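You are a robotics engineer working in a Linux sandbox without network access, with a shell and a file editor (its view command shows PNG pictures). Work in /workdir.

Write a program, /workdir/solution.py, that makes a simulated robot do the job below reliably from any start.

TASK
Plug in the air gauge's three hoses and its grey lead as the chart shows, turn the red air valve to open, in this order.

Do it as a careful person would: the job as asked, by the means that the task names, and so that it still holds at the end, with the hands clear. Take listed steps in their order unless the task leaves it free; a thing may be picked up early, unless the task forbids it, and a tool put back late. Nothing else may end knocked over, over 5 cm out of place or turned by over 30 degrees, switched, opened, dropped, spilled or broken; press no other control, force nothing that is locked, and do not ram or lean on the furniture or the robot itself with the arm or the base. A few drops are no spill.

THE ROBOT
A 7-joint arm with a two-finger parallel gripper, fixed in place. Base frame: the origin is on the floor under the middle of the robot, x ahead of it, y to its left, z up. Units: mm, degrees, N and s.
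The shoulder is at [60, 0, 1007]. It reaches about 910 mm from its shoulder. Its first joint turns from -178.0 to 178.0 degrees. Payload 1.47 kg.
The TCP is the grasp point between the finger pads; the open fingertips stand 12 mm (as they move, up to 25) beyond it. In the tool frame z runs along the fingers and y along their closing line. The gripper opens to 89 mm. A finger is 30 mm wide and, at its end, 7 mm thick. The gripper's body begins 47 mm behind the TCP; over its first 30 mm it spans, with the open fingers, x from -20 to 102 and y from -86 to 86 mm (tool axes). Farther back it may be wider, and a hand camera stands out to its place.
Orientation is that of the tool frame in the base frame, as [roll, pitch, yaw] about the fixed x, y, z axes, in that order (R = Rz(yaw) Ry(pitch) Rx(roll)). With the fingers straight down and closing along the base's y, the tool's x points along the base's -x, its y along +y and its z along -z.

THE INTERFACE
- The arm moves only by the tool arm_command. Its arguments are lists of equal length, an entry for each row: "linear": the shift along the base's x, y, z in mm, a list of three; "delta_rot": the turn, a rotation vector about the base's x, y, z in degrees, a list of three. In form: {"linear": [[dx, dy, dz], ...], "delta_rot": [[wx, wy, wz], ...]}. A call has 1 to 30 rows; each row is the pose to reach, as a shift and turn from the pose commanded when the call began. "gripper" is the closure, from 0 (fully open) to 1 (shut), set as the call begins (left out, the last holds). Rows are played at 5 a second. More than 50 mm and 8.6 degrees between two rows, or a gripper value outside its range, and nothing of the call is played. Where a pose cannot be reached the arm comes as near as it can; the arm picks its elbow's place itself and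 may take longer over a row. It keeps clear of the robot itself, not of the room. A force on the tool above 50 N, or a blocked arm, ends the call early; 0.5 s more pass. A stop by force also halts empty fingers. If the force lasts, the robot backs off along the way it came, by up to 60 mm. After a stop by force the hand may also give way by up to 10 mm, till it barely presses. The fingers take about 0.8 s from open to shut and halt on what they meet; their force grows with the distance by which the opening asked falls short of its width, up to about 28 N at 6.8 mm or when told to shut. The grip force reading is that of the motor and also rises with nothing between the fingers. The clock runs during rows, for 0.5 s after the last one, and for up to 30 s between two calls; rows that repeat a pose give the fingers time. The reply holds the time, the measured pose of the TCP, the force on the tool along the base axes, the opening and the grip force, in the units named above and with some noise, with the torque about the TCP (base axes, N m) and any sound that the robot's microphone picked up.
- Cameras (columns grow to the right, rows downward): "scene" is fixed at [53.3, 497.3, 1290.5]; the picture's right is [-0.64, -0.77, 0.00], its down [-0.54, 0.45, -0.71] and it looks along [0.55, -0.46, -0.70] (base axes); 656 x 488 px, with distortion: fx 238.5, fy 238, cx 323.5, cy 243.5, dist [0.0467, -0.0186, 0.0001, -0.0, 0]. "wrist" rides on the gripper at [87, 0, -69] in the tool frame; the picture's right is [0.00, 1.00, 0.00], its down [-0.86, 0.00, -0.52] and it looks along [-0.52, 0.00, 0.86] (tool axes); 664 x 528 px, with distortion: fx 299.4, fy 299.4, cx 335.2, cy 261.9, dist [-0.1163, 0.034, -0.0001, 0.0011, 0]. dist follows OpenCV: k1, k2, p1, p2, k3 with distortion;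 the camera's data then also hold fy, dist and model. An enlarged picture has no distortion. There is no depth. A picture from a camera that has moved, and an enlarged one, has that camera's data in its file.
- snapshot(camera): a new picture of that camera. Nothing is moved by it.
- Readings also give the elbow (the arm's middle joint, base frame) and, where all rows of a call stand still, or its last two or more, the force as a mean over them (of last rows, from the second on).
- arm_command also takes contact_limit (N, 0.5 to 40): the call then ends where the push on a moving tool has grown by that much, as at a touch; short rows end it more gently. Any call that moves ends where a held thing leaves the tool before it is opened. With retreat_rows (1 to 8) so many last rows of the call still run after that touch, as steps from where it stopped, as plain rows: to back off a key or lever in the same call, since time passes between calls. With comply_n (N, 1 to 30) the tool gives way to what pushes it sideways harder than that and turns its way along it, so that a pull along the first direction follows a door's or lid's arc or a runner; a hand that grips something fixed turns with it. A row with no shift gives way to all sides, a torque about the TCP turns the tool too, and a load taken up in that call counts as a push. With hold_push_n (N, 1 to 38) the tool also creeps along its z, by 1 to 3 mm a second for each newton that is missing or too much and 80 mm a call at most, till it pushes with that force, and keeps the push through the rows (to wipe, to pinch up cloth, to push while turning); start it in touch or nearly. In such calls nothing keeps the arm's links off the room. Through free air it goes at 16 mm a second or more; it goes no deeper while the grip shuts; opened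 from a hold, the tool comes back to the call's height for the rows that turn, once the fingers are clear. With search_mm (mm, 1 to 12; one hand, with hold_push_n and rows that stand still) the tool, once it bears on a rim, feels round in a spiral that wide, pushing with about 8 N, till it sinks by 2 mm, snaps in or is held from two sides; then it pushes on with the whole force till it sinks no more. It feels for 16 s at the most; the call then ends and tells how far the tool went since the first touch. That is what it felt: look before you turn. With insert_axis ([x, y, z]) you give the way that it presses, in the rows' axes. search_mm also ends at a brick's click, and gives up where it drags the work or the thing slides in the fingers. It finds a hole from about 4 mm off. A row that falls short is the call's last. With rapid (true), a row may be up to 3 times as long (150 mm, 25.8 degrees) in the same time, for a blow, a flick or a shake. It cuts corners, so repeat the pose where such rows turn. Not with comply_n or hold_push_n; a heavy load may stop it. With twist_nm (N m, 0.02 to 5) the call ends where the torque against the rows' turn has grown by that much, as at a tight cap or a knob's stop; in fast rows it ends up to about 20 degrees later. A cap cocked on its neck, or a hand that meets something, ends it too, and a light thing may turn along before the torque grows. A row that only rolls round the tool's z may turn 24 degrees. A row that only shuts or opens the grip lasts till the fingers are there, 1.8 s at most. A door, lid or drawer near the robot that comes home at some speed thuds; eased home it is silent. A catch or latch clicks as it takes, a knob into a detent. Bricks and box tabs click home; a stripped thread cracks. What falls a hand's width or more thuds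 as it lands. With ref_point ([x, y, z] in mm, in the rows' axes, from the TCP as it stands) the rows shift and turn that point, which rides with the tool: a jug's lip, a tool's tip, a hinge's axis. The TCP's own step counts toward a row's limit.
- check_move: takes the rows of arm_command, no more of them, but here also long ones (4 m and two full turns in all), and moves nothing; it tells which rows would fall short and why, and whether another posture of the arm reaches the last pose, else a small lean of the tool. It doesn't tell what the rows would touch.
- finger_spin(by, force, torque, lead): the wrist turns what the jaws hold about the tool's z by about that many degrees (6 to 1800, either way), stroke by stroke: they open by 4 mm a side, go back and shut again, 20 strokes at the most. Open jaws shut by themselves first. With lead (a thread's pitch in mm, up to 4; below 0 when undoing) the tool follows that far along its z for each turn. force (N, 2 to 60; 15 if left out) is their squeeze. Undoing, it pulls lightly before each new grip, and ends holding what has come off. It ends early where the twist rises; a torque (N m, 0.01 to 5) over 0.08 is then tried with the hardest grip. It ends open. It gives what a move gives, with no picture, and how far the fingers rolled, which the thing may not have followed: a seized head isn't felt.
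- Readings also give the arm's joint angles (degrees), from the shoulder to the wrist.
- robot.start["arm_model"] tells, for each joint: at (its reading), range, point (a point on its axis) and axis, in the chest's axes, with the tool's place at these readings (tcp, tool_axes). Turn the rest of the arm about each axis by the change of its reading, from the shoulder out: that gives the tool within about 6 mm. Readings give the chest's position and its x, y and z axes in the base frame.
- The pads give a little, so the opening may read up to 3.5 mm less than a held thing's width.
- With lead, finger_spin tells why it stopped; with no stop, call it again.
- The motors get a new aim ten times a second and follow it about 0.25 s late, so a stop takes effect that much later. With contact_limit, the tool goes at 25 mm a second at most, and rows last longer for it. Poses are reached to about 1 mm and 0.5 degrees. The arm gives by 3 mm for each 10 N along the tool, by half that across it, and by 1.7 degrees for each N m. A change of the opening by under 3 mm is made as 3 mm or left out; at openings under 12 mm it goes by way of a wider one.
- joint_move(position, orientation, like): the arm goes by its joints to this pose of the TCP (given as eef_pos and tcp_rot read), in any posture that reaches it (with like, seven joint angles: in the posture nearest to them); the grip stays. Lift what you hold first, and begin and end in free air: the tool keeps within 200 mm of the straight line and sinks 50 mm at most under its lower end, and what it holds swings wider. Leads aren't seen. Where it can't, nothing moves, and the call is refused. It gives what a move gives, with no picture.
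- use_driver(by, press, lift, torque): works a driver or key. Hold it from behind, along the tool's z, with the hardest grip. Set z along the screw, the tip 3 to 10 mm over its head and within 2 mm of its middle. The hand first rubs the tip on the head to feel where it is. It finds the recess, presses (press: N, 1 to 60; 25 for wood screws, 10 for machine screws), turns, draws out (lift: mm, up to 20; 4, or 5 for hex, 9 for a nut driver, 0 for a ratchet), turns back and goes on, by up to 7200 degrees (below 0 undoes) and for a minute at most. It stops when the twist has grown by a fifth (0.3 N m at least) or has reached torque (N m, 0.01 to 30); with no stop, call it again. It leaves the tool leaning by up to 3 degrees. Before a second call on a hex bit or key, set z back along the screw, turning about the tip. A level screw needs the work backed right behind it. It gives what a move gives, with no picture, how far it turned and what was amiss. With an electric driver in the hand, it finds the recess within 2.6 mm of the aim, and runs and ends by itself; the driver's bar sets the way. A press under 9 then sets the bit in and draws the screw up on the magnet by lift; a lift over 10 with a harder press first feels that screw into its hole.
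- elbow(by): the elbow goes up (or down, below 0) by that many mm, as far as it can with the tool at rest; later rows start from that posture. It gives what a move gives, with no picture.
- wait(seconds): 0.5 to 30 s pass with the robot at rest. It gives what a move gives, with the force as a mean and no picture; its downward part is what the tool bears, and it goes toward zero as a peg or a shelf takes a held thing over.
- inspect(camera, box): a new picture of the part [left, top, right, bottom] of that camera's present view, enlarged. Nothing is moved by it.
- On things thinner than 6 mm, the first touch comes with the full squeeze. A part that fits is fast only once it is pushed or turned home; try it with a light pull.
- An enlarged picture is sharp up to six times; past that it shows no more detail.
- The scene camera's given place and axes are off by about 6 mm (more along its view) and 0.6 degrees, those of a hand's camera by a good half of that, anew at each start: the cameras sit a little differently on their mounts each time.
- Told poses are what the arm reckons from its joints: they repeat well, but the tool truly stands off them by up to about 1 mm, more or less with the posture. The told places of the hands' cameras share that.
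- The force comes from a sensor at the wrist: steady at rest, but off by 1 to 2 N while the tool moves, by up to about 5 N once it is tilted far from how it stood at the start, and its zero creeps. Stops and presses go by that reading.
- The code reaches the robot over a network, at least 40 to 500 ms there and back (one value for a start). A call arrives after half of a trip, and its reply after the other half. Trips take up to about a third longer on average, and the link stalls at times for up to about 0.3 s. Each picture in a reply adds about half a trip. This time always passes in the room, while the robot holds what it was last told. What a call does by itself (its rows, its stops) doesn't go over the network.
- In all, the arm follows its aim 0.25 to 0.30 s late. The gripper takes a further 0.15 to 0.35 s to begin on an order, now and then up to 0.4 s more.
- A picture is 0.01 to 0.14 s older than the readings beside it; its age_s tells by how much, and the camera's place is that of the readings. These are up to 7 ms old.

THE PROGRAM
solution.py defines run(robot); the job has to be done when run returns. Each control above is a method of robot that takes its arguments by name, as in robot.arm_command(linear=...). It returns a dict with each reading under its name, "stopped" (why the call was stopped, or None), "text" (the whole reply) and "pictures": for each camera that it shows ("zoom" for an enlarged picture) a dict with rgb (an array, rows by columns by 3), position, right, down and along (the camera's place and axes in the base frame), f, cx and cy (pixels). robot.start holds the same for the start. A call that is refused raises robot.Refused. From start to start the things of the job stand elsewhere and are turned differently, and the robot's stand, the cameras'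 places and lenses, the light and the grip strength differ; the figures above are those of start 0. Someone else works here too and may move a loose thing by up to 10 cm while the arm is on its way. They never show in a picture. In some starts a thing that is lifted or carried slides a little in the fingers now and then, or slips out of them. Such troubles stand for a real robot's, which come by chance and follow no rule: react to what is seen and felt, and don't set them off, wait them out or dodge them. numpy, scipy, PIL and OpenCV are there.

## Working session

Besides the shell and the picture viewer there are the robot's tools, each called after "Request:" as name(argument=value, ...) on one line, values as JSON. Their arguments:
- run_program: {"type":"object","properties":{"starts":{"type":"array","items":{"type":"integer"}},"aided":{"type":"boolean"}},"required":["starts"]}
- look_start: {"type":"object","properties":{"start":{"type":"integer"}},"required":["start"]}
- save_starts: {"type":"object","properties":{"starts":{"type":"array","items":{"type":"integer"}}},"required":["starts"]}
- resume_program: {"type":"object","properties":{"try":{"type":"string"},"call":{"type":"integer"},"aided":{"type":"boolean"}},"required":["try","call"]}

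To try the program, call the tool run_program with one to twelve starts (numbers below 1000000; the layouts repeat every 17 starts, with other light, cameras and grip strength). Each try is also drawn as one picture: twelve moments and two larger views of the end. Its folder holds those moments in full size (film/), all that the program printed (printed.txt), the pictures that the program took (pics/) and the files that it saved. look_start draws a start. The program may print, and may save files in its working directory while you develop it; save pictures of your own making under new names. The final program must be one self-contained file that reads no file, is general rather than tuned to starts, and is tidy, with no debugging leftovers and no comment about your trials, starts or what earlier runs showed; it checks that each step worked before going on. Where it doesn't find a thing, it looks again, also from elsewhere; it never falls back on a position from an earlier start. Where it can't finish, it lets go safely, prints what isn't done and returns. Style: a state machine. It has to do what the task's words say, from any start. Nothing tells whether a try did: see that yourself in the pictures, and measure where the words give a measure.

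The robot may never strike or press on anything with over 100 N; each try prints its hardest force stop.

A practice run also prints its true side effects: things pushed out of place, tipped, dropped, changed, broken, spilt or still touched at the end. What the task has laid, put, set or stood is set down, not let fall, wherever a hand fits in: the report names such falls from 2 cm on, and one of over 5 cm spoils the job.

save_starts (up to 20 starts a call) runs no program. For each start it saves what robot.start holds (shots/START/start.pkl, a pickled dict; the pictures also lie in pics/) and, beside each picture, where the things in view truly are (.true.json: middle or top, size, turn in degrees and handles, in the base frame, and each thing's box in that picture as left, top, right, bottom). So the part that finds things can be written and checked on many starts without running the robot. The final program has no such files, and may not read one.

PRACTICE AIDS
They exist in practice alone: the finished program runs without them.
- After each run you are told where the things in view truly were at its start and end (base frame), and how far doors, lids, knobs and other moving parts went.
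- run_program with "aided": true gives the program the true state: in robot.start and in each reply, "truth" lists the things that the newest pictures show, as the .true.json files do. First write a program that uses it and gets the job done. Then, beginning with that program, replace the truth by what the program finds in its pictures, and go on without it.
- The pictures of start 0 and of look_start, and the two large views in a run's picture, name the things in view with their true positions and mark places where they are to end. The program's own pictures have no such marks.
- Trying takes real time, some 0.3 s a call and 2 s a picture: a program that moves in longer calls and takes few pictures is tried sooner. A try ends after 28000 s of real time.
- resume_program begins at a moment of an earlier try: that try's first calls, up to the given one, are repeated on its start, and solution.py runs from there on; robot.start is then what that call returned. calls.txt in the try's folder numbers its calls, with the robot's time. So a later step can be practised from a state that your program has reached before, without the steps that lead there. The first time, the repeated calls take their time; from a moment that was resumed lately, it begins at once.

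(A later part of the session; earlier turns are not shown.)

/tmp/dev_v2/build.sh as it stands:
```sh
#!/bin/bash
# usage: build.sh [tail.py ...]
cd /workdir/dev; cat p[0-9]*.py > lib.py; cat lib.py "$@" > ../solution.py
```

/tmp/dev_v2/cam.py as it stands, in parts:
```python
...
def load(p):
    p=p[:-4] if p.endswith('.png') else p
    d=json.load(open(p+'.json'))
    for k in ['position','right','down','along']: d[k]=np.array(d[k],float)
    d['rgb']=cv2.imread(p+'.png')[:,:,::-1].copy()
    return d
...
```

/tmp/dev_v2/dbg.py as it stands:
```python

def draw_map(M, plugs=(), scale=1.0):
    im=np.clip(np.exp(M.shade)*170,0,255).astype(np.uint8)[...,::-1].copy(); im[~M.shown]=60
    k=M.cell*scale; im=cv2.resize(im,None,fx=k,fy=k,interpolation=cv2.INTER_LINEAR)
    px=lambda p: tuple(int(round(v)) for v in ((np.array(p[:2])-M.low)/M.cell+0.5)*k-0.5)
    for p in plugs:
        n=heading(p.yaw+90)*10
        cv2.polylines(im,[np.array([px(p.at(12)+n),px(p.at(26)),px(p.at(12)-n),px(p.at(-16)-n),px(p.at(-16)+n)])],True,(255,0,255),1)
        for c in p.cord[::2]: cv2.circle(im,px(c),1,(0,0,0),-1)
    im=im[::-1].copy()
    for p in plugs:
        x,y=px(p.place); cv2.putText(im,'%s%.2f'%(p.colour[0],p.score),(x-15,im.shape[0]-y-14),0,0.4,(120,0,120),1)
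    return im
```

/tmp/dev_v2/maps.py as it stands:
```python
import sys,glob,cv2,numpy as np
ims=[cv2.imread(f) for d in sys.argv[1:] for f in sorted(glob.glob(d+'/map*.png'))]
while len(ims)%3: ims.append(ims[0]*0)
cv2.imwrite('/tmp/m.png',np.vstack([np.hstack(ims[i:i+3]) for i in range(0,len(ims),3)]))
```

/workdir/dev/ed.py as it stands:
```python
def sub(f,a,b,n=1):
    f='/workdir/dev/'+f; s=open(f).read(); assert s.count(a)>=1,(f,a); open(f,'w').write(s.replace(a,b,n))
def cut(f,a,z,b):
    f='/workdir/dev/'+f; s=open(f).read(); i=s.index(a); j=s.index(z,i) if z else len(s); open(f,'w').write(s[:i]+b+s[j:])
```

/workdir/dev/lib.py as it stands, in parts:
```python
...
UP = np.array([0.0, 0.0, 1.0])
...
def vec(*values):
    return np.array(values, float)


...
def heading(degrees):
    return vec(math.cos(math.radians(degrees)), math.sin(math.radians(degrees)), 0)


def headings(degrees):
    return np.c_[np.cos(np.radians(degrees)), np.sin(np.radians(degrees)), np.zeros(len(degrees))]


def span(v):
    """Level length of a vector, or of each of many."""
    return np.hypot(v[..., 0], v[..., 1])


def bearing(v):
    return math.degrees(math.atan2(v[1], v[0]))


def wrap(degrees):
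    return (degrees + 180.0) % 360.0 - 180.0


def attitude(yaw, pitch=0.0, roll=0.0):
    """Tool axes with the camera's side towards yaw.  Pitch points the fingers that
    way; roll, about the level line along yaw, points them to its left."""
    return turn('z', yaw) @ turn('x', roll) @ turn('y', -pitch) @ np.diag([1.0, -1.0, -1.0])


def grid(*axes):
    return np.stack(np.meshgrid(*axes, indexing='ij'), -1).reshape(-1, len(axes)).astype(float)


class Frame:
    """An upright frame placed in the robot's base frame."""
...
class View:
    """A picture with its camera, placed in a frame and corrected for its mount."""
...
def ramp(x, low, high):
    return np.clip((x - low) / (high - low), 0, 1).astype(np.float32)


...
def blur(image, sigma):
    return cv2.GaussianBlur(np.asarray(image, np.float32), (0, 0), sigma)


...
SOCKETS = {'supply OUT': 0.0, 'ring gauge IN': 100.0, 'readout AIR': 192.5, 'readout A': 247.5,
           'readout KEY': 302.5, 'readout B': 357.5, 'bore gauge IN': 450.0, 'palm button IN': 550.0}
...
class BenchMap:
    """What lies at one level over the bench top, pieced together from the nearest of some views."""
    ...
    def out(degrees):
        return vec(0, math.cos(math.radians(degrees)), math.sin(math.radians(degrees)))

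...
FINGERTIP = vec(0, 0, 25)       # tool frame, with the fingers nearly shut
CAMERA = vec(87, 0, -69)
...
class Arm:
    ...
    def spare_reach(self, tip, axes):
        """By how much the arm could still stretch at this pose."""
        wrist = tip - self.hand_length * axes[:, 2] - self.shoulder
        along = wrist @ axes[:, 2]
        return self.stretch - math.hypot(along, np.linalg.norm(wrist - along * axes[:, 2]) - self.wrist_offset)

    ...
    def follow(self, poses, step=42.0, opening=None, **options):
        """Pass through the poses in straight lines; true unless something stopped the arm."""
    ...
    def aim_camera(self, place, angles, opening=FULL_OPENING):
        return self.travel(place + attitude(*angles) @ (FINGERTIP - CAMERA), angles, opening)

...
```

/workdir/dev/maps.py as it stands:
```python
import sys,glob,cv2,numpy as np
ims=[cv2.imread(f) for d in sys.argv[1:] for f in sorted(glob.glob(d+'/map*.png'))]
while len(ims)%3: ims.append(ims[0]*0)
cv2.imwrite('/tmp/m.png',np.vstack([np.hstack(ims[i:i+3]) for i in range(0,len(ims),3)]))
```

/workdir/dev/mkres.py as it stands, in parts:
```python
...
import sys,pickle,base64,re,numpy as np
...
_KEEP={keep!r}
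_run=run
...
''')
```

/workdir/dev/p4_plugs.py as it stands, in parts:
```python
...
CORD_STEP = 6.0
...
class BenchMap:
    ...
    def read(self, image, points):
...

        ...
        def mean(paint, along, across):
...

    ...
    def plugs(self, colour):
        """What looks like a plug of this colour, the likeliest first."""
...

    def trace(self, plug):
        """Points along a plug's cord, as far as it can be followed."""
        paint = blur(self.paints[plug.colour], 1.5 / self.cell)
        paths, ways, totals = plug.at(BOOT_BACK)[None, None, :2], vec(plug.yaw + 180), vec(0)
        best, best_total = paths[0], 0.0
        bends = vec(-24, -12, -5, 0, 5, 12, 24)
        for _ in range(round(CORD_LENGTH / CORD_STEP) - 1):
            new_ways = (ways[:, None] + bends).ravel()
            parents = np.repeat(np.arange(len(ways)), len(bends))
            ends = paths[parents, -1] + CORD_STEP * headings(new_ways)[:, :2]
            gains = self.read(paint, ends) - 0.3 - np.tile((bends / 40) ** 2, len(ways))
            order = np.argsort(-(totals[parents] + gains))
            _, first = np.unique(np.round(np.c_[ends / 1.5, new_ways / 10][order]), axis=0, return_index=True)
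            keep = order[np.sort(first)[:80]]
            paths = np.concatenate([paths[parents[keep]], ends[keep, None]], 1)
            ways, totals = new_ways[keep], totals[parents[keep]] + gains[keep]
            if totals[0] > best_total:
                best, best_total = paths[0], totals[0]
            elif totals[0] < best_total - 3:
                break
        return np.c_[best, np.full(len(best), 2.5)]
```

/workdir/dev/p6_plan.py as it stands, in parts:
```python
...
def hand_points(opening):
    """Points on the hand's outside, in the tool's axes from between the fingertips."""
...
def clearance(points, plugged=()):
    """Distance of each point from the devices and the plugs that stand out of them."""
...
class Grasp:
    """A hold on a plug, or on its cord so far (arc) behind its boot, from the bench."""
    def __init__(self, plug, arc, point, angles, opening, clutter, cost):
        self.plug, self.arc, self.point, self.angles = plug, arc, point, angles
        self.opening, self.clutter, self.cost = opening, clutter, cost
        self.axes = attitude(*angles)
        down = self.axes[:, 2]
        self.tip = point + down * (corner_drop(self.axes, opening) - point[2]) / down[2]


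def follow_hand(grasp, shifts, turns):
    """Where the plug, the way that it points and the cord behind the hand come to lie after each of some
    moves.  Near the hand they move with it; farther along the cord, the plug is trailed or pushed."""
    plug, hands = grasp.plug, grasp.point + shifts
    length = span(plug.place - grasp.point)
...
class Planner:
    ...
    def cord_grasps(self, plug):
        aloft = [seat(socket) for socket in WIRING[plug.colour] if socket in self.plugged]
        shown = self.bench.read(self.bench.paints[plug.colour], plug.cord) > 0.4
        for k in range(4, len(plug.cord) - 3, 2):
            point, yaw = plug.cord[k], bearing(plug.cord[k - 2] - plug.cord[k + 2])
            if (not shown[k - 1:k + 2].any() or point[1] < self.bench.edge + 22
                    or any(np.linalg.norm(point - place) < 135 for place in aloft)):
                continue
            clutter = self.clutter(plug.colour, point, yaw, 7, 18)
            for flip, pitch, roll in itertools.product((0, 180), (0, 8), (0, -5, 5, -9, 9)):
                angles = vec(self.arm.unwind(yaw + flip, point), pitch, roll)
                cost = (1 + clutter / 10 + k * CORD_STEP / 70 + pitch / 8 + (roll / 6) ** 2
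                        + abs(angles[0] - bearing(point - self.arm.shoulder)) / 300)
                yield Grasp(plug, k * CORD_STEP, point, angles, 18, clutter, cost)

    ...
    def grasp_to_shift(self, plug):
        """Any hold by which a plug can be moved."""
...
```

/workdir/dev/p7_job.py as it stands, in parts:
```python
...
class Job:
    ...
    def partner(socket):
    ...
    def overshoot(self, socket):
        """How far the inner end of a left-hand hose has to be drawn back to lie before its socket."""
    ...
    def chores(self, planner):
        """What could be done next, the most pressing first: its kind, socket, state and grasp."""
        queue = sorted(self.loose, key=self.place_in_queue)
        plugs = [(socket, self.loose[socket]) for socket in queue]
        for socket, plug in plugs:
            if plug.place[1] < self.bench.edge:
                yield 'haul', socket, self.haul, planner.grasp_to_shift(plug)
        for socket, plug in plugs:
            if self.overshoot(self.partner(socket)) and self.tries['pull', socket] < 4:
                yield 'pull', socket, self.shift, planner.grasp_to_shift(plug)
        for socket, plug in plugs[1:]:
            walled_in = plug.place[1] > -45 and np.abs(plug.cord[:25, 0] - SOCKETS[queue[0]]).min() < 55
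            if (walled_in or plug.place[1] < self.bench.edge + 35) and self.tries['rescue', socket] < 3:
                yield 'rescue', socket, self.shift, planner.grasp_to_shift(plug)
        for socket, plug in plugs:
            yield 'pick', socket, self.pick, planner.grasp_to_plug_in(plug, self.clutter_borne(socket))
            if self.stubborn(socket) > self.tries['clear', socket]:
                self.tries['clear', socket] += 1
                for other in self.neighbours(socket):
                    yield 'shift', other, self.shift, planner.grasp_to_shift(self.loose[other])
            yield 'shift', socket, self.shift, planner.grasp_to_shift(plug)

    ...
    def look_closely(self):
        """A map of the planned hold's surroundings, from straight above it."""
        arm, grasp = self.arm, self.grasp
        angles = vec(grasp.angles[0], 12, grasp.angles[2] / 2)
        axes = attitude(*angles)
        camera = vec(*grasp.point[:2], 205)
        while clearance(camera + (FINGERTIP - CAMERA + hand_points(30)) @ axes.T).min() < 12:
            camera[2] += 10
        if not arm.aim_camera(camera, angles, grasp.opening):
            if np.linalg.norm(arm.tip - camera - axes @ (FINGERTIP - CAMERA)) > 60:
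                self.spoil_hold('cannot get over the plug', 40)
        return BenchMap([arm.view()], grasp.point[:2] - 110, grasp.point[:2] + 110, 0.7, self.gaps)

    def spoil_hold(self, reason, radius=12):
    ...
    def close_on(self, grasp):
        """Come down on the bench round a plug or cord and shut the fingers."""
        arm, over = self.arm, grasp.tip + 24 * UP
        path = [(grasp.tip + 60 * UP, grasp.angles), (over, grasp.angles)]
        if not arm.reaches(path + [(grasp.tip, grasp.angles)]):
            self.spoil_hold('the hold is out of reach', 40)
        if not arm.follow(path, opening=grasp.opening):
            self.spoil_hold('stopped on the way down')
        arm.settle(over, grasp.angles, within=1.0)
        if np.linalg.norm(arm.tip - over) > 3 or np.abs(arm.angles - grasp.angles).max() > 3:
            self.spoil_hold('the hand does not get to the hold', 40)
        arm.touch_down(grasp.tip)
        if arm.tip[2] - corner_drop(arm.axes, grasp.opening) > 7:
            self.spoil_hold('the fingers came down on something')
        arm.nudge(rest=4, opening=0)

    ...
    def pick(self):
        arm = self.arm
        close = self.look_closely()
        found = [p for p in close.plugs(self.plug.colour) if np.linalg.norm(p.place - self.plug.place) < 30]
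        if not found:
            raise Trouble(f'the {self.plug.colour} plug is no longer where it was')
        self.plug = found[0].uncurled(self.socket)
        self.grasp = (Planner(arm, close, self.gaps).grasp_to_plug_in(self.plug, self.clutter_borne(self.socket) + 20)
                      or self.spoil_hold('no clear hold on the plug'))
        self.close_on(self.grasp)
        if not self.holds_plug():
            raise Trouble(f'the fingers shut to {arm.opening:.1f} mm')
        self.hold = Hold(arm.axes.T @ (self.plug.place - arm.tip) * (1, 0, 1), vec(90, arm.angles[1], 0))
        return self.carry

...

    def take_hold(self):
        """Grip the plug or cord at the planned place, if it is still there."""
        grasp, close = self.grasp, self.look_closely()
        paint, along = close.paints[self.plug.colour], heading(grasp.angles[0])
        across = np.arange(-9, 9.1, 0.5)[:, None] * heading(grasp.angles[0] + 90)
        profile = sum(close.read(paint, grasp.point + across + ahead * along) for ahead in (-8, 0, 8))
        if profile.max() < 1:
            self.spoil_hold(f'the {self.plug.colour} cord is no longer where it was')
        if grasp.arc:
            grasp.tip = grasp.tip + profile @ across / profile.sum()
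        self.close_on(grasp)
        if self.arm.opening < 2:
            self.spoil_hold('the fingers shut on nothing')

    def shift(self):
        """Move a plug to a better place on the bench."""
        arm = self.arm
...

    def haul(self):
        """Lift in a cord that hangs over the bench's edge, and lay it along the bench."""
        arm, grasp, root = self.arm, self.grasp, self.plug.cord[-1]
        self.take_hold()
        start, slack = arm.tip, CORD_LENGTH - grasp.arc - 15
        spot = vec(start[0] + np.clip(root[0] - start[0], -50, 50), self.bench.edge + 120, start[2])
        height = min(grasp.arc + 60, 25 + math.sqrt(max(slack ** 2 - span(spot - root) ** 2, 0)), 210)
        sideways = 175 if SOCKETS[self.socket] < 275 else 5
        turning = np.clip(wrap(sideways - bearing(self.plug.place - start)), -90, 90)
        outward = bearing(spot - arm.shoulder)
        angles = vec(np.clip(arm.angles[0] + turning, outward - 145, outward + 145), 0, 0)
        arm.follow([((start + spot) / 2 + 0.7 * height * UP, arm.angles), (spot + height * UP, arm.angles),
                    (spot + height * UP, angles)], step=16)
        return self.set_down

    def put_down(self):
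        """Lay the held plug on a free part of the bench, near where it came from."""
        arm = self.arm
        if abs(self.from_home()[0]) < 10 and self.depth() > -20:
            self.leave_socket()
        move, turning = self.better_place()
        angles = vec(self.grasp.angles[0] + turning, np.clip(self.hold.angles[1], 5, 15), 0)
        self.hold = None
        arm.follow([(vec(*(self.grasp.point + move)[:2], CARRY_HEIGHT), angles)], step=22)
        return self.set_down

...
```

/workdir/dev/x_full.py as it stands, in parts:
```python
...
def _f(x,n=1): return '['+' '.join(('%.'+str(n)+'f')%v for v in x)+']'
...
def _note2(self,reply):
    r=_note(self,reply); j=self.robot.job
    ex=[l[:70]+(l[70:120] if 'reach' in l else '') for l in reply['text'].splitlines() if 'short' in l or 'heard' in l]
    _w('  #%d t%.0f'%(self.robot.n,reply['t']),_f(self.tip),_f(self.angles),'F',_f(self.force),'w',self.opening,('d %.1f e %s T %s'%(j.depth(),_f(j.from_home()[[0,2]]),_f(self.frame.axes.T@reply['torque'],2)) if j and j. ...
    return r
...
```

```bash
cd /workdir && python3 dev/ins.py runs/018_start8 runs/018_start12 | cut -c1-170; cat dev/frames.json | tr -d '\n ' | cut -c1-900
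```

```text
runs/018_start8
  #27 shift ring IN red [-152 9] 169 [169 9 0] move [-60 -64] 0.0 expect [-212 -55]
  #45 shift OUT blue [-187 -102] 174 [174 9 0] move [-84 -48] 0.0 expect [-271 -150]
  #65 pick B yellow [236 -198] 185 [185 9 0] | [6.8 -0.8 -3.1 9.8 0.4 -0.6] 0.69  in d7.4 e[0.5 -1.1] F-17.5>d13.9 snap se[0.1 -0.0 -0.4]
  #104 pick KEY grey [58 -106] 190 [190 9 0] | [7.4 -1.0 -3.1 9.1 0.2 -0.9] 0.68  in d6.7 e[0.1 -0.4] F-14.4>d13.9 snap se[0.1 -0.1 -0.7]
  #141 shift ring IN red [-156 -62] 177 [177 9 0] move [-60 0] 0.0 expect [-216 -62]
  #159 pick AIR blue [192 -139] 4 [4 9 0] | [8.4 -0.8 -2.7 9.4 -0.1 -0.6] 0.69  in d4.9 e[0.6 -0.8] F-16.6>d13.9 snap se[0.3 -0.2 -1.1]
  #200 shift A red [257 -63] 0 arc 84.0 [7 0 0] move [-12 -16] -40.0 expect [223 -147]
  #218 pick A red [244 -87] 0 [0 9 0] | [13.0 -1.1 -7.0 4.1 0.0 -9.1] 0.67  in d4.6 e[0.1 -0.3] F-16.7>d14.1 snap se[0.2 -0.1 -1.4]
  #258 pick ring IN red [-129 -74] 157 [157 9 0] | [6.4 -1.1 -2.7 9.3 0.5 -0.1] 0.69  in d4.8 e[-0.1 0.1] F-16.7>d14.1 snap se[0.1 -0.0 -1.2]
  #299 pick OUT blue [-103 -190] 159 [159 9 0] | [6.5 -1.1 -3.1 9.6 0.6 -0.5] 0.69  in d4.5 e[-0.1 0.5] F-16.8>d14.5 snap se[0.4 0.2 0.3]
  #339 shift palm IN grey [499 -44] -21 [159 9 -9] move [12 -48] 0.0 expect [511 -95] !!shift cannot get over the plug
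  #346 shift bore IN yellow [719 -150] 16 arc 84.0 [-0 0 0] move [-168 0] 0.0 expect [551 -151]
  #366 pick bore IN yellow [555 -175] 42 [42 9 0] | [7.6 -0.7 -2.6 9.7 -0.1 0.1] 0.69  in d7.0 e[0.2 -1.8] F-16.3>d13.1 snap se[0.5 -0.2 -0.7]
  #414 pick palm IN grey [499 -44] -23 [-23 9 13] !!carry stopped on the way to the socket
  #430 pick palm IN grey [500 -45] -22 [-22 9 9] | [7.7 -1.5 0.4 9.7 1.2 -15.2] 0.64  in d7.1 e[-0.0 -1.0] F-15.3>d13.4 snap se[0.4 -0.5 -1.1]
runs/018_start12
  #27 shift OUT blue [-53 -69] 180 [-0 9 0] move [-216 -80] 0.0 expect [-269 -149]
  #55 pick B yellow [283 -195] 189 [189 9 0] | [8.2 -0.3 -2.8 9.9 0.2 -0.1] 0.74  in d7.6 e[0.5 -0.1] F-16.5>d14.5 snap se[0.2 0.2 0.0]
  #106 shift KEY grey [93 -120] 189 arc 108.0 [1 0 0] move [12 -32] 0.0 expect [105 -150] !!shift the fingers came down on somethin
  #129 shift AIR blue [195 -118] -7 [-7 9 0] move [-12 -32] 0.0 expect [183 -150]
  #157 shift KEY grey [78 -152] 186 arc 120.0 [10 0 0] move [192 32] 0.0 expect [270 -121]
  #183 shift OUT blue [-120 -139] 182 [182 9 0] move [-144 -16] 0.0 expect [-264 -155]
  #203 shift AIR blue [200 -120] 5 arc 48.0 [1 0 0] move [-24 -16] -20.0 expect [172 -161] !!shift the fingers shut on nothing
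  #218 shift KEY grey [159 -105] 177 arc 60.0 [-10 0 0] move [84 -16] -20.0 expect [252 -93]
  #237 pick KEY grey [249 -90] 156 [156 9 0] | [6.5 -0.0 -0.2 9.0 -1.5 13.4] 0.66  in d6.2 e[-0.1 0.0] F-14.7>d13.9 snap se[0.1 0.2 0.2]
  #279 pick AIR blue [198 -122] 4 [4 9 0] | [8.8 -0.4 -2.4 9.6 -0.5 0.2] 0.73  in d5.7 e[0.3 -0.9] F-17.5>d13.3 snap se[0.3 -0.1 -0.3]
  #319 pick A red [266 -62] -6 [-6 9 5] | [8.8 -0.7 0.1 9.6 1.2 -15.1] 0.73  in d4.5 e[0.1 -0.1] F-16.4>d14.3 snap se[0.3 0.0 -0.2]
  #360 pick ring IN red [-116 -40] 148 [148 9 0] | [6.3 -0.3 -1.8 9.4 -0.5 23.7] 0.69  SRCH in d8.2 e[0.4 0.3] F-15.6>d13.4 snap se[0.3 -0.3 0.1]
  #402 pick OUT blue [-137 -180] 161 [161 9 0] | [7.5 -0.2 -3.1 9.6 0.4 0.1] 0.74  in d5.2 e[-0.1 -0.4] F-16.5>d13.4 snap se[0.3 -0.6 -0.3]
  #441 shift bore IN yellow [753 -133] 2 arc 108.0 [2 8 0] move [-204 -16] 0.0 expect [549 -149]
  #460 pick bore IN yellow [567 -149] 40 [40 9 0] | [10.6 -0.2 -2.5 9.7 -0.2 1.1] 0.73  in d5.3 e[0.2 -0.3] F-16.6>d15.4 snap se[0.4 0.1 -0.6]
  #502 shift palm IN grey [675 -83] 19 arc 84.0 [15 0 0] move [-108 -80] 0.0 expect [567 -163]
  #522 pick palm IN grey [574 -176] 30 [30 9 0] | [7.9 -0.7 -3.1 9.6 -0.4 -0.2] 0.7  in d5.2 e[-0.1 0.3] F-13.3>d15.0 snap se[0.3 0.7 -0.5]
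{"0":[45,[381.84,417.19]],"1":[0,[515.0,25.0]],"2":[0,[515.0,25.0]],"3":[45,[381.84,417.19]],"4":[90,[25.0,515.0]],"5":[45,[417.19,452.55]],"6":[90,[25.0,565.0]],"7":[45,[381.84,417.19]],"8":[90,[75.0,515.0]],"9":[90,[25.0,565.0]],"10":[90,[25.0,515.0]],"11":[0,[515.0,25.0]],"12":[90,[75.0,515.0]],"13":[90,[25.0,565.0]],"14":[90,[75.0,515.0]],"15":[90,[75.0,515.0]],"16":[0,[515.0,25.0]]}
```

```bash
cd /workdir && sed -n 376,400p runs/018_start8/log.txt | cut -c1-260; echo ...;  sed -n 452,500p runs/018_start8/log.txt | cut -c1-200; echo; sed -n 440,468p runs/018_start11/log.txt | cut -c1-260; grep -n "no way" runs/018_start*/calls.txt | head -3; tail -3 runs/018_start11/calls.txt | cut -c1-300
```

```text
  #335 t613 [271.0 -172.6 225.7] [90.0 15.9 0.0] F [-0.2 -0.3 0.1] w 88.7  J [-31 3 51 -44] 
  #337 t616 [578.7 -173.0 226.1] [90.0 15.9 0.0] F [0.1 -0.1 0.3] w 88.7  J [-36 40 80 -79] 
   edge -262.5 gaps [-0.5 0.0 -0.5 0.0 -0.2 0.6] {'bore gauge IN': ('[719 -150]', 16, 0.94), 'palm button IN': ('[499 -44]', -21, 0.89)}
== choose
== shift palm button IN grey [499 -44] -21 arc 0 [159 9 -9] open 28 clutter 0
   move [12 -48] 0.0 expect [511 -95]
  #339 t620 [564.5 -104.0 154.1] [131.5 13.8 -2.8] F [0.3 -0.6 -0.5] w 28.1  J [-24 36 93 -106]  out of reach, approached as far as the arm can: row 7 (row 7: the arm is stretched; short by 15.0 mm and 6.0 degrees)
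!! TROUBLE shift cannot get over the plug
== recover
== let_go
== look
  #340 t622 [579.0 -173.4 225.9] [89.6 16.1 0.0] F [-0.0 -0.2 0.1] w 88.7  J [-29 35 78 -77] 
  #342 t625 [270.5 -172.1 226.0] [90.1 15.7 0.0] F [-0.2 0.5 0.4] w 88.7  J [-23 6 51 -46] 
  #344 t628 [-40.1 -172.6 225.7] [90.0 16.2 0.0] F [0.2 -0.6 0.6] w 88.7  J [13 11 53 -4] 
   edge -262.5 gaps [-0.5 0.2 -0.5 0.1 0.2 0.4] {'bore gauge IN': ('[719 -150]', 16, 0.94), 'palm button IN': ('[499 -44]', -22, 0.89)}
== choose
== shift bore gauge IN yellow [719 -150] 16 arc 84.0 [-0 0 0] open 18 clutter 0
   move [-168 0] 0.0 expect [551 -151]
  #346 t633 [546.7 -172.3 94.7] [-0.3 11.9 -0.2] F [-0.2 -0.0 0.5] w 18.0  J [-9 -2 46 35] 
  #349 t636 [612.1 -172.7 25.0] [-0.2 -0.0 0.3] F [-0.0 -0.0 0.4] w 18.0  J [-4 4 70 27] 
  #350 t637 [612.2 -174.3 23.1] [0.1 0.1 -0.0] F [-0.0 -0.1 0.4] w 18.0  J [-4 4 70 27] 
  #351 t638 [611.8 -172.9 23.9] [0.2 0.1 0.0] F [0.1 -0.4 0.0] w 18.0  J [-4 4 70 27] 
  #352 t640 [611.8 -172.9 23.8] [0.2 0.1 0.0] F [-0.0 -0.3 0.2] w 18.0  J [-4 4 70 27] 
  #353 t643 [611.6 -173.1 -0.3] [0.1 0.1 -0.0] F [-0.3 -0.2 0.5] w 18.0  J [-4 4 68 27] stopped in row 12: the force on the tool changed by as much 
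  #354 t646 [611.8 -173.0 -0.4] [0.2 0.1 0.0] F [0.0 0.2 0.1] w 4.3  J [-4 4 67 27] 
...
   socket_error [0.5 -0.2 -0.7]
== let_go
  #400 t726 [450.9 -18.8 34.8] [90.0 8.9 -0.1] F [0.2 -0.6 -0.1] w 28.4  J [30 -21 50 -34] 
  #401 t728 [450.9 -22.2 149.9] [89.8 8.9 0.1] F [0.3 0.4 -0.0] w 28.4  J [32 -17 64 -36] 
== look
  #402 t730 [580.0 -173.0 225.6] [90.1 16.1 -0.1] F [0.3 -0.1 -0.0] w 88.7  J [34 -9 73 -58] 
  #404 t734 [270.1 -172.9 225.0] [89.9 16.0 0.0] F [0.3 -0.3 -0.4] w 88.7  J [45 32 58 -67] 
  #406 t737 [-40.1 -172.6 225.9] [89.9 16.0 0.0] F [0.4 0.1 -0.2] w 88.7  J [46 50 74 -37] 
   edge -262.5 gaps [-0.5 -0.2 -0.5 -0.2 -0.6 0.5 0.2] {'palm button IN': ('[499 -44]', -23, 0.85)}
== choose
!! TROUBLE choose no plug is to be had
== recover
== let_go
== look
  #408 t739 [-39.8 -172.5 226.0] [89.9 16.0 0.0] F [0.5 0.1 -0.3] w 88.7  J [46 50 74 -37] 
  #410 t742 [270.2 -172.7 225.7] [90.0 16.0 0.1] F [0.2 0.1 -0.1] w 88.7  J [40 30 57 -65] 
  #412 t745 [579.4 -172.1 224.9] [90.0 15.9 0.1] F [0.9 0.2 -0.6] w 88.7  J [32 -7 73 -58] 
   edge -262.5 gaps [-0.2 -0.2 -0.5 0.0 -0.5 0.5 0.8] {'palm button IN': ('[499 -44]', -23, 0.86)}
== choose
== pick palm button IN grey [499 -44] -23 arc 0 [-23 9 13] open 28 clutter 0
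  #414 t751 [436.2 -8.1 126.4] [-22.1 12.0 6.3] F [0.1 0.5 0.4] w 27.5  J [4 -15 54 82] 
  #417 t754 [493.9 -43.7 30.8] [-19.3 9.2 12.9] F [0.5 0.5 -0.0] w 27.5  J [8 -13 33 72] 
  #418 t755 [494.0 -43.5 31.3] [-19.3 9.2 13.0] F [0.3 0.2 -0.1] w 27.5  J [8 -13 33 72] 
  #419 t758 [493.0 -43.8 6.1] [-19.3 9.2 12.9] F [-0.3 -0.1 0.8] w 27.5  J [7 -14 30 73] stopped in row 11: the force on the tool changed by as much 
  #420 t760 [494.0 -43.5 9.7] [-19.3 9.2 13.1] F [-0.8 -0.8 3.5] w 13.3  J [7 -14 31 73] 
== carry palm button IN grey [501 -43] -19 arc 0 [-19 9 13] open 28 clutter 0
  #421 t762 [492.9 -45.6 50.4] [-19.2 9.1 12.8] F [-0.5 -0.1 -0.2] w 0.0  J [8 -13 35 72] stopped in row 3: the held thing left the tool; the commande
!! TROUBLE carry stopped on the way to the socket
== recover
== let_go
  #422 t764 [493.1 -45.6 50.5] [-19.3 9.2 12.9] F [-0.1 0.1 0.5] w 18.0  J [8 -13 35 72] 
  #423 t765 [488.1 -48.8 150.2] [-19.3 9.2 12.9] F [-0.3 0.0 0.2] w 18.0  J [9 -10 46 70] 
== look
  #424 t770 [580.1 -172.8 225.3] [90.2 16.0 -0.1] F [0.4 -0.2 0.2] w 88.7  J [34 -9 73 -58] 
  #426 t773 [269.7 -172.9 225.3] [89.9 15.8 0.1] F [-0.1 -0.4 -0.0] w 88.7  J [44 32 58 -66] 
  #428 t776 [-40.3 -173.0 226.2] [90.2 16.0 -0.2] F [0.2 -0.4 -0.1] w 88.7  J [46 49 74 -36] 
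   edge -262.5 gaps [-0.5 0.5 -0.2 0.2 -0.2 0.5 0.8] {'palm button IN': ('[500 -45]', -22, 0.86)}
== choose
== pick palm button IN grey [500 -45] -22 arc 0 [-22 9 9] open 28 clutter 0
  #430 t782 [438.1 -6.5 135.0] [-22.8 12.2 4.7] F [-0.1 0.0 0.5] w 28.1  J [18 -25 61 88] 
  #433 t785 [495.2 -42.6 30.0] [-21.8 9.0 8.7] F [-0.1 -0.4 0.4] w 28.1  J [16 -24 43 81] 
  #434 t786 [494.9 -42.6 29.9] [-21.7 8.9 8.7] F [-0.1 -0.2 0.4] w 28.1  J [16 -24 43 81] 
  #435 t790 [495.2 -42.1 4.7] [-21.7 8.9 8.6] F [-0.1 -0.3 0.4] w 28.1  J [16 -25 41 82] stopped in row 12: the force on the tool changed by as much 
  #436 t792 [495.3 -42.2 5.3] [-21.8 8.9 8.7] F [0.4 0.3 0.9] w 15.7  J [16 -25 41 82] 
== carry palm button IN grey [501 -45] -22 arc 0 [-22 9 9] open 28 clutter 0
  #437 t797 [550.3 -92.2 52.3] [90.1 8.9 -9.7] F [-0.1 0.4 -0.3] w 15.7  J [39 -38 48 -35] 
== take_aim
   fit [7.7 -1.5 0.4 9.7 1.2 -15.2] 0.64 guess [6.9 0.0 -1.0] 8.9
== enter

== look
  #393 t602 [579.3 -172.9 225.2] [90.0 16.0 -0.1] F [-0.3 0.3 0.5] w 88.4  J [27 3 65 -67] 
  #395 t604 [270.2 -172.9 225.4] [90.0 16.0 -0.2] F [0.1 0.4 0.2] w 88.4  J [31 34 63 -71] 
  #397 t607 [-40.3 -173.1 225.6] [89.8 16.0 0.2] F [-0.3 0.1 0.2] w 88.4  J [42 57 98 -39] 
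   edge -262.5 gaps [0.0 0.0 0.5 0.0 -0.2 -0.5 0.0] {'palm button IN': ('[670 -63]', 21, 0.97)}
== choose
== pick palm button IN grey [670 -63] 21 arc 0 [21 9 0] open 28 clutter 0
  #399 t611 [527.7 -97.9 124.2] [28.8 12.6 0.2] F [0.1 0.6 0.1] w 28.9  J [93 74 74 -32]  out of reach, approached as far as the arm can: row 15 (row 15: joint 1 at its end (1 is at the shoulder); short by 36.0
!! TROUBLE pick cannot get over the plug
== recover
== let_go
  #400 t612 [523.9 -99.8 149.8] [28.9 12.6 0.2] F [-0.1 -0.1 -0.1] w 28.9  J [90 72 76 -31] 
== look
  #401 t615 [299.9 -180.5 219.3] [90.0 9.9 -0.1] F [-0.0 0.5 -0.1] w 28.9  J [58 55 87 -91] 
  #402 t617 [300.6 -180.2 219.8] [90.0 10.0 -0.1] F [-0.1 0.5 0.5] w 28.9  J [14 15 59 -59] 
  #403 t619 [580.1 -173.0 225.2] [89.7 15.9 0.0] F [-0.3 0.2 0.2] w 88.9  J [6 13 66 -72] 
  #405 t622 [268.7 -172.6 225.9] [90.2 15.8 0.1] F [-0.1 0.6 0.0] w 88.9  J [14 23 58 -62] 
  #407 t625 [-39.8 -172.5 225.7] [90.1 16.2 0.1] F [-0.0 0.4 0.4] w 88.9  J [23 21 63 -4] 
   edge -261.25 gaps [0.0 -0.5 0.0 0.0 -0.2 0.0 0.2] {'palm button IN': ('[670 -63]', 21, 0.97)}
== choose
== shift palm button IN grey [670 -63] 21 arc 24.0 [26 0 0] open 18 clutter 0
   move [-72 -32] 0.0 expect [598 -95]
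  #409 t629 [564.9 -111.4 94.9] [25.7 12.2 -0.2] F [0.2 0.5 -0.4] w 18.5  J [-2 -1 40 8] 
  #412 t631 [623.3 -81.6 23.6] [25.6 -0.2 0.1] F [-0.1 0.4 -0.2] w 18.5  J [-2 2 68 6] 
  #413 t632 [623.3 -81.4 24.3] [25.6 -0.1 0.1] F [-0.2 0.4 -0.1] w 18.5  J [-2 2 68 6] 
  #414 t635 [623.9 -81.5 0.2] [25.6 -0.1 0.1] F [0.0 0.0 0.8] w 18.5  J [-2 2 65 6] stopped in row 11: the force on the tool changed by as much 
  #415 t637 [623.9 -81.6 0.2] [25.6 -0.1 0.1] F [-0.1 -0.0 0.5] w 3.9  J [-2 2 65 6] 
  #416 t640 [551.6 -113.9 32.3] [25.7 -0.2 0.1] F [-0.1 -0.3 0.0] w 3.9  J [-2 2 53 6] 
== set_down
524 785.0 s arm_command
525 786.0 s arm_command
526 787.1 s arm_command
```

```bash
cd /workdir && python3 dev/maps.py runs/018_start8 
```

```text
(no output)
```

View /tmp/m.png

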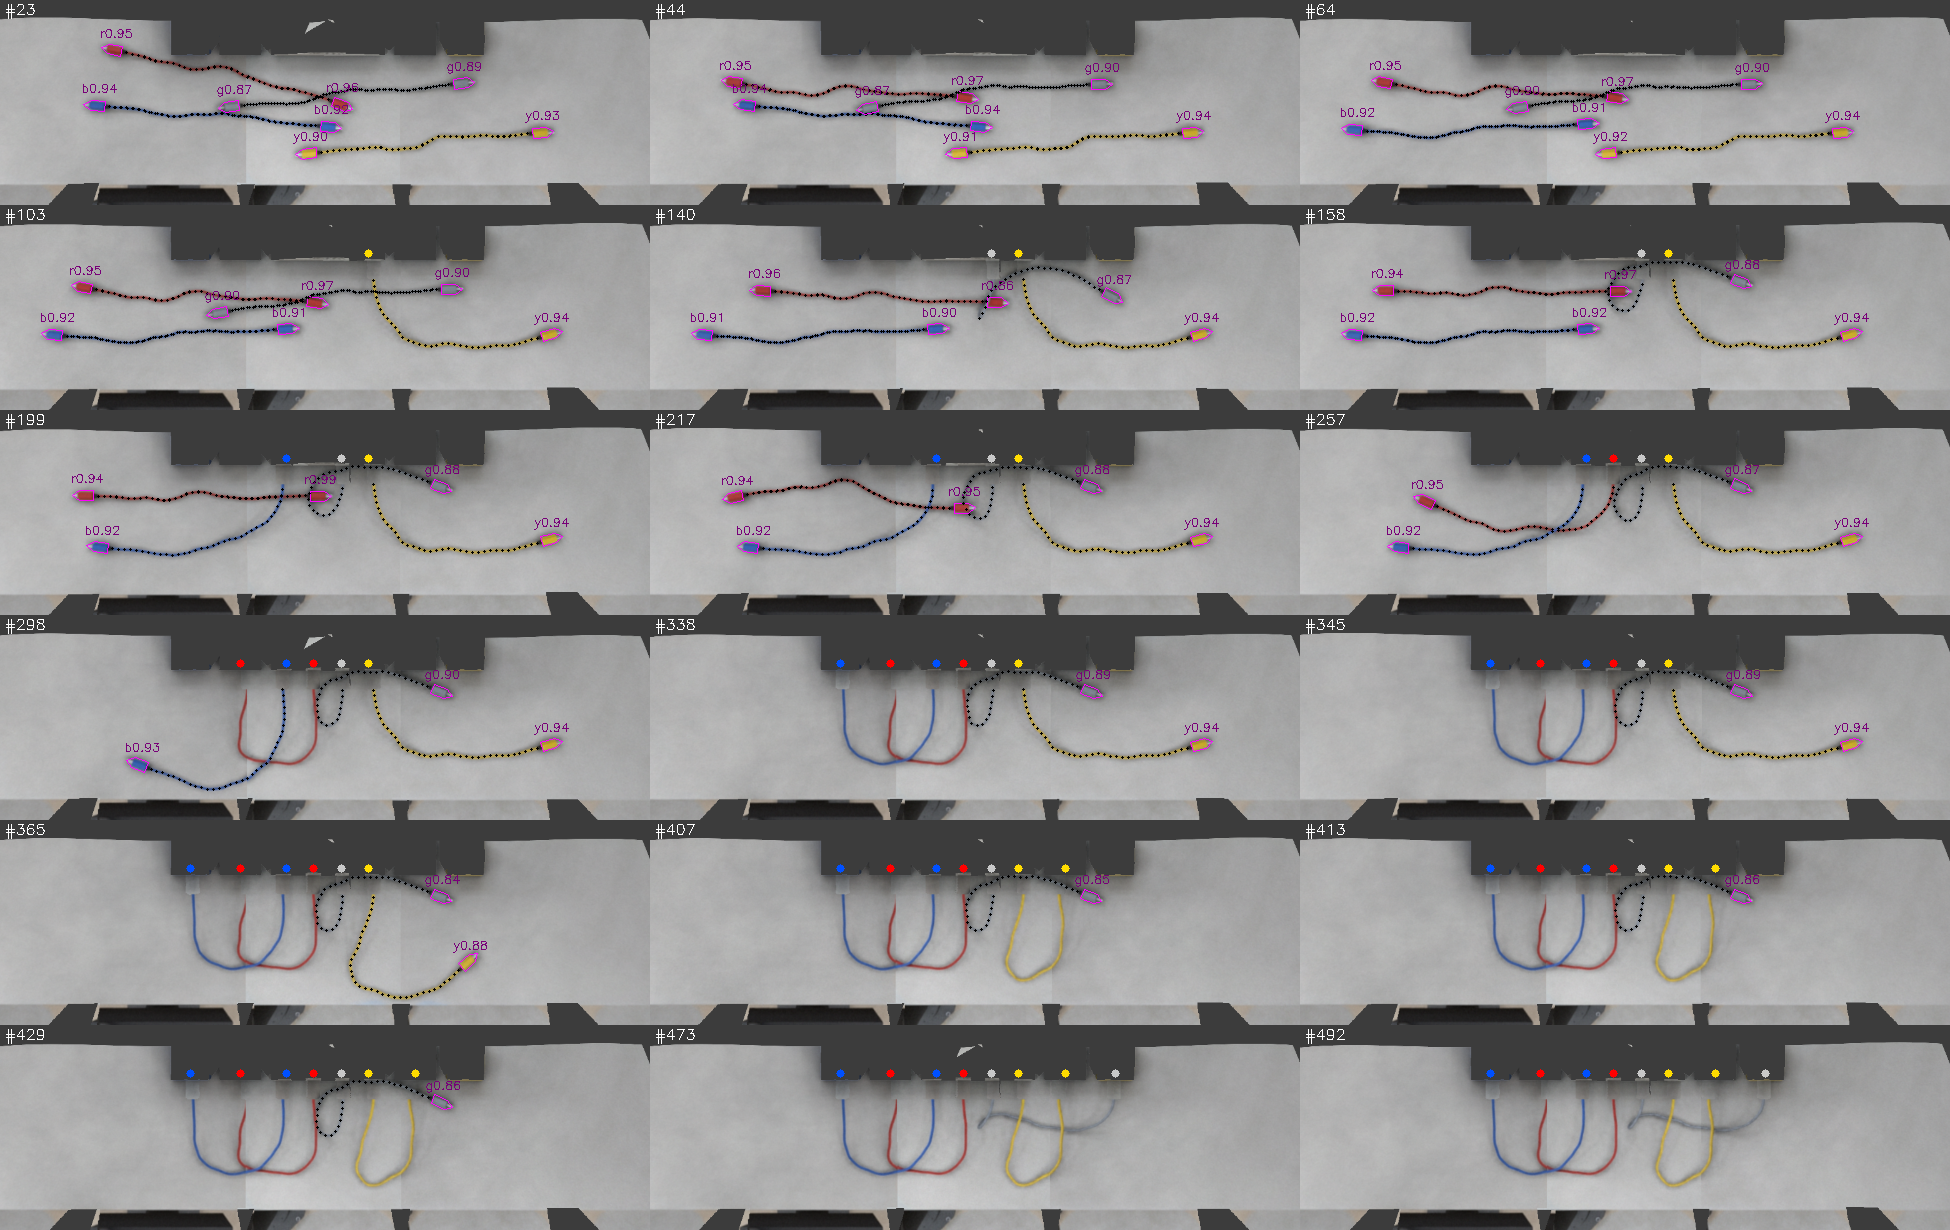

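```bash
cd /workdir
python3 - <<'E'
import sys; sys.path.insert(0,'dev')
from ed import *
f='p7_job.py'
cut(f,"        for socket, plug in plugs:\n            if self.overshoot(self.partner(socket))","        for socket, plug in plugs:\n            yield 'pick'",
'''        for socket, plug in plugs:
            if plug.place[1] < self.bench.edge + 35 and self.tries['rescue', socket] < 3:
                yield 'rescue', socket, self.shift, planner.grasp_to_shift(plug)
        for socket, plug in plugs:
            if self.overshoot(self.partner(socket)) and self.tries['pull', socket] < 4:
                yield 'pull', socket, self.shift, planner.grasp_to_shift(plug)
        for socket, plug in plugs[1:]:
            walled_in = plug.place[1] > -45 and np.abs(plug.cord[:25, 0] - SOCKETS[queue[0]]).min() < 55
            if walled_in and self.tries['rescue', socket] < 3:
                yield 'rescue', socket, self.shift, planner.grasp_to_shift(plug)
''')
cut(f,"        angles = vec(grasp.angles[0], 12, grasp.angles[2] / 2)","        if not arm.aim_camera(camera, angles, grasp.opening)",
'''        for yaw in (grasp.angles[0], bearing(grasp.point - arm.shoulder)):
            camera, angles = vec(*grasp.point[:2], 205), vec(yaw, 12, grasp.angles[2] / 2)
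            axes = attitude(*angles)
            while clearance(camera + (FINGERTIP - CAMERA + hand_points(30)) @ axes.T).min() < 12:
                camera[2] += 10
            if arm.spare_reach(camera + axes @ (FINGERTIP - CAMERA), axes) > -5:
                break
''')
sub(f,"        path = [(grasp.tip + 60 * UP, grasp.angles), (over, grasp.angles)]\n",
"""        height = arm.tip[2] if abs(arm.angles[0] - grasp.angles[0]) > 35 else 60
        path = [(grasp.tip + height * UP, grasp.angles), (over, grasp.angles)]
""")
cut(f,"    def take_hold(self):","        self.close_on(grasp)\n        if self.arm.opening < 2",
'''    def take_hold(self):
        """Grip the plug or cord near the planned place.  A cord that arches shows its true run only from above."""
        for _ in range(2):
            grasp = self.grasp
            run = self.look_closely().run_near(self.plug.colour, grasp.point, grasp.angles[0], 40 if grasp.arc else 6)
            if run is None:
                self.spoil_hold(f'the {self.plug.colour} cord is no longer where it was')
            point, yaw = run
            if grasp.arc:
                self.grasp = grasp.moved(point, yaw if abs(yaw - grasp.angles[0]) > 10 else grasp.angles[0])
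            if span(point - grasp.point) < 10:
                break
        hand = self.grasp.tip + hand_points(grasp.opening) @ self.grasp.axes.T
        if clearance(hand, self.gaps).min() < 0:
            self.spoil_hold('no clear hold on the cord')
''')
sub(f,"        self.close_on(grasp)\n        if self.arm.opening < 2","        self.close_on(self.grasp)\n        if self.arm.opening < 2")
cut(f,"    def haul(self):","    def put_down(self):",
'''    def haul(self):
        """Swing a cord that hangs over the bench's edge up and round its far end, to lie along the bench."""
        arm, root = self.arm, self.plug.cord[-1]
        self.take_hold()
        start, angles = arm.tip, arm.angles
        radius, inward = span(start - root), self.bench.edge + 150 - root[1]
        side = math.copysign(1, start[0] - root[0] + math.copysign(80, SOCKETS[self.socket] - root[0]))
        way = bearing(start - root)
        swing = wrap(bearing(vec(side * math.sqrt(max(radius ** 2 - inward ** 2, 1)), inward)) - way)
        outward = bearing(root + radius * heading(way + swing) - arm.shoulder)
        turning = wrap(90 - 80 * side - bearing(self.plug.cord[round(self.grasp.arc / CORD_STEP) - 3] - start))
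        turning = np.clip(angles[0] + turning, outward - 145, outward + 145) - angles[0]
        path = []
        for part in np.linspace(0, 1, 11)[1:]:
            height = min(0.8 * radius, 190) * math.sin(0.92 * math.pi * part)
            tip = root + math.sqrt(radius ** 2 - height ** 2) * heading(way + swing * part ** 1.5) + height * UP
            path.append((tip, angles + (turning * ramp(part, 0.25, 0.75), 0, 0)))
        arm.follow(path, step=16)
        return self.set_down

''')
sub('p4_plugs.py',"    def trace(self, plug):",
'''    def run_near(self, colour, point, yaw, within):
        """Where, and which way, a cord passes beside this point; None if it does not."""
        moves = grid(np.arange(-within, within + 0.1, 0.5), np.arange(-30, 31, 5))
        points, ways = point + moves[:, :1] * heading(yaw + 90), headings(yaw + moves[:, 1])
        paint = blur(self.paints[colour], 2 / self.cell)
        fits = np.mean([self.read(paint, points + ahead * ways) for ahead in range(-15, 16, 5)], 0)
        best = np.argmax(fits - np.abs(moves) @ (0.005, 0.001))
        return (points[best], yaw + moves[best, 1]) if fits[best] > 0.25 else None

    def trace(self, plug):''')
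sub('p6_plan.py',"/ down[2]\n\n\ndef follow_hand","""/ down[2]

    def moved(self, point, yaw):
        return Grasp(self.plug, self.arc, point, vec(yaw, *self.angles[1:]), self.opening, self.clutter, self.cost)


def follow_hand""")
sub('p6_plan.py',"point[1] < self.bench.edge + 22","point[1] < self.bench.edge + 10")
sub('x_full.py',"_f([reply['joint angles'][i] for i in (2,4,5,6)],0)","_f(reply['joint angles'],0)")
E
grep -n "snapshot" runs/018_start22/calls.txt | sed -n 20,40p | tr '\n' ';'; echo; grep -n "snapshot" runs/018_start18/calls.txt | tail -8 | tr '\n' ';'
```

```text
100:100 174.4 s snapshot;102:102 177.0 s snapshot;104:104 179.6 s snapshot;106:106 184.4 s snapshot;118:118 206.5 s snapshot;120:120 209.0 s snapshot;122:122 211.6 s snapshot;124:124 214.3 s snapshot;126:126 216.4 s snapshot;128:128 219.0 s snapshot;130:130 221.3 s snapshot;132:132 226.2 s snapshot;147:147 256.5 s snapshot;149:149 259.1 s snapshot;151:151 261.6 s snapshot;153:153 264.3 s snapshot;155:155 266.7 s snapshot;157:157 269.2 s snapshot;159:159 271.4 s snapshot;161:161 275.3 s snapshot;164:164 278.9 s snapshot;
378:378 589.7 s snapshot;380:380 592.3 s snapshot;382:382 597.2 s snapshot;415:415 644.0 s snapshot;417:417 646.5 s snapshot;419:419 649.7 s snapshot;422:422 653.2 s snapshot;432:432 673.4 s snapshot;
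```

```bash
cd /workdir && dev/build.sh dbg.py x_full.py && cat > dev/t_run.py <<'E'
import sys; sys.path.insert(0,'/workdir/dev')
from lib import *
import pickle,glob,cam,os,re
for d in sys.argv[1:]:
    D=pickle.load(open(d+'/data.pkl','rb')); Z=sorted(glob.glob(d+'/pics/*.png'),key=lambda f:int(os.path.basename(f).split('_')[0]))[2:]
    arcs=[float(m) for m in re.findall(r'== (?:shift|haul) .* arc ([\d.]+)',open(d+'/log.txt').read())]; out=[]
    for f,i in zip(Z,D):
        if i['state'] in('shift','haul'):
            p=cam.load(f); p['opening']=i['opening']; v=View(p,Frame(*i['frame']),i['mount']); pt=i['tip']+i['axes']@(CAMERA-FINGERTIP); pt[2]=2.5
            M=BenchMap([v],pt[:2]-110,pt[:2]+110,0.7,i['plugged']); yaw=bearing(i['axes'][:,0]); cord=i['opening']<20
            r=M.run_near(i['colour'],pt,yaw,40 if cord else 6)
            out.append('%s%s'%(i['colour'][0],'c' if cord else 'b')+(' NONE' if r is None else '(%.0f,%.0f)'%((r[0]-pt)@heading(yaw+90),r[1]-yaw)))
    print(d[5:],' '.join(out))
E
python3 dev/t_run.py runs/015* runs/018*
```

```text
015_start0 rb(0,0) bb(0,0) gc(1,0)
015_start10 rb(0,0) bb(0,0) rc(-1,0) rc(0,0) gc(0,0) gc(-1,0) gc(-1,0) gc(-1,0) gb(0,0)
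015_start13 rb(0,0) bb(0,0) gb(0,0) rc(0,0) yc(1,0) yc(1,0)
015_start15 rb(0,0) bb(0,0) gc(1,0) yc(0,0) rc(0,0) rc(0,0) rc(0,0) rc(-1,0) bb(0,0) yc(-1,0)
015_start4 rb(0,0) bb(0,0) bc(0,0) bc(0,0) gc(0,0) rb(0,0)
015_start6 rb(0,0) bb(0,0) bb(0,0) rb(-1,0) yc(-2,0) yc(0,0) gc(1,0)
018_start11 rc(1,0) bb(0,0) gc(-1,0) bc(-1,0) gc(1,0)
018_start12 bb(0,0) gc(-1,0) bb(0,0) gc(-1,0) bb(0,0) bc(-1,0) gc(-1,0) yc(-1,0) gc(-1,0)
018_start14 rc(0,0) bb(0,0) gc(1,0) bc(1,0)
018_start16 rb(0,0) bb(0,0)
018_start18 rb(0,0) bb(0,0) gc(0,0)
018_start2 rb(0,0) bb(0,0)
018_start20 rb(0,0) bb(0,0) rc(-2,0) rc(1,0)
018_start22 rb(0,0) bb(0,0) bb(0,0) yc(1,0) yc(-25,10) yc(-24,-5) yc(-21,5) yc(-14,25) yc(-5,5) yc(-13,0) yc(-14,-5) yc(-14,0) yc(-20,20) yc(-18,0) yc(-14,10) yc(-14,0) yc(-27,15) yc(-14,0)
018_start7 rb(0,0) bb(0,0)
018_start8 rb(0,0) bb(0,0) rb(0,0) rc(1,0) yc(-1,0)
018_start9 bb(0,0) bc(-1,0) yc(-1,-5)
```

```bash
cd /workdir && python3 dev/mkres.py runs/018_start22 130 'global MOST_ROUNDS; MOST_ROUNDS=3; job.find_bench=lambda: job.let_go; job.find_bench.__name__="x"; job.run()' && dev/build.sh dbg.py x_full.py x_res.py
```

```text
(no output)
```

Request:
resume_program(try="018_start22", call=130)

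```text
start 22: the program ran to its end; ended at 381 s after 101 calls; force stops 0; side effects: none; picture: runs/019_start22/film.png
truly, at the start (base frame, mm): blue hose middle [355.0, 249.0, 743.0]; blue hose plug middle [168.0, 390.0, 747.0], turned 52.0 degrees; blue hose plug middle [547.0, 114.0, 747.0], turned 53.0 degrees; red hose middle [410.0, 340.0, 743.0]; red hose plug middle [234.0, 494.0, 747.0], turned 49.0 degrees; red hose plug middle [585.0, 185.0, 747.0], turned 49.0 degrees; yellow hose middle [557.0, 81.0, 743.0]; yellow hose plug middle [432.0, 279.0, 747.0], turned 32.0 degrees; yellow hose plug middle [682.0, -117.0, 747.0], turned 32.0 degrees; grey lead middle [644.0, 34.0, 743.0]; grey lead plug middle [495.0, 214.0, 747.0], turned 40.0 degrees; grey lead plug middle [794.0, -146.0, 747.0], turned 40.0 degrees; red air valve middle [485.0, 522.0, 825.0], turned to 0.0 degrees (shut 0.0, open 90.0)
truly, at the end (base frame, mm): blue hose middle [280.0, 377.0, 743.0]; blue hose plug middle [118.0, 545.0, 747.0], turned 40.0 degrees; blue hose plug middle [453.0, 220.0, 747.0], turned 49.0 degrees; red hose middle [379.0, 395.0, 743.0]; red hose plug middle [215.0, 561.0, 747.0], turned 47.0 degrees; red hose plug middle [540.0, 225.0, 747.0], turned 44.0 degrees; yellow hose middle [638.0, 11.0, 764.0]; yellow hose plug middle [661.0, 190.0, 780.0], turned -44.0 degrees; yellow hose plug middle [794.0, -110.0, 748.0], turned -110.0 degrees; grey lead middle [655.0, 36.0, 752.0]; grey lead plug middle [622.0, 230.0, 780.0], turned -46.0 degrees; grey lead plug middle [794.0, -147.0, 747.0], turned 38.0 degrees; red air valve middle [485.0, 522.0, 825.0], turned to 0.0 degrees (shut 0.0, open 90.0)
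truly, parts that move: red air valve turns from 0 (shut) to 90 (open) degrees: 0 at the start, 0 to 0 on the way, 0 at the end
not done: no plug is home in supply OUT
not done: no plug is home in ring gauge IN
not done: no plug is home in readout AIR
not done: no plug is home in readout A
not done: no plug is home in bore gauge IN
not done: no plug is home in palm button IN
not done: the air valve is not open
```

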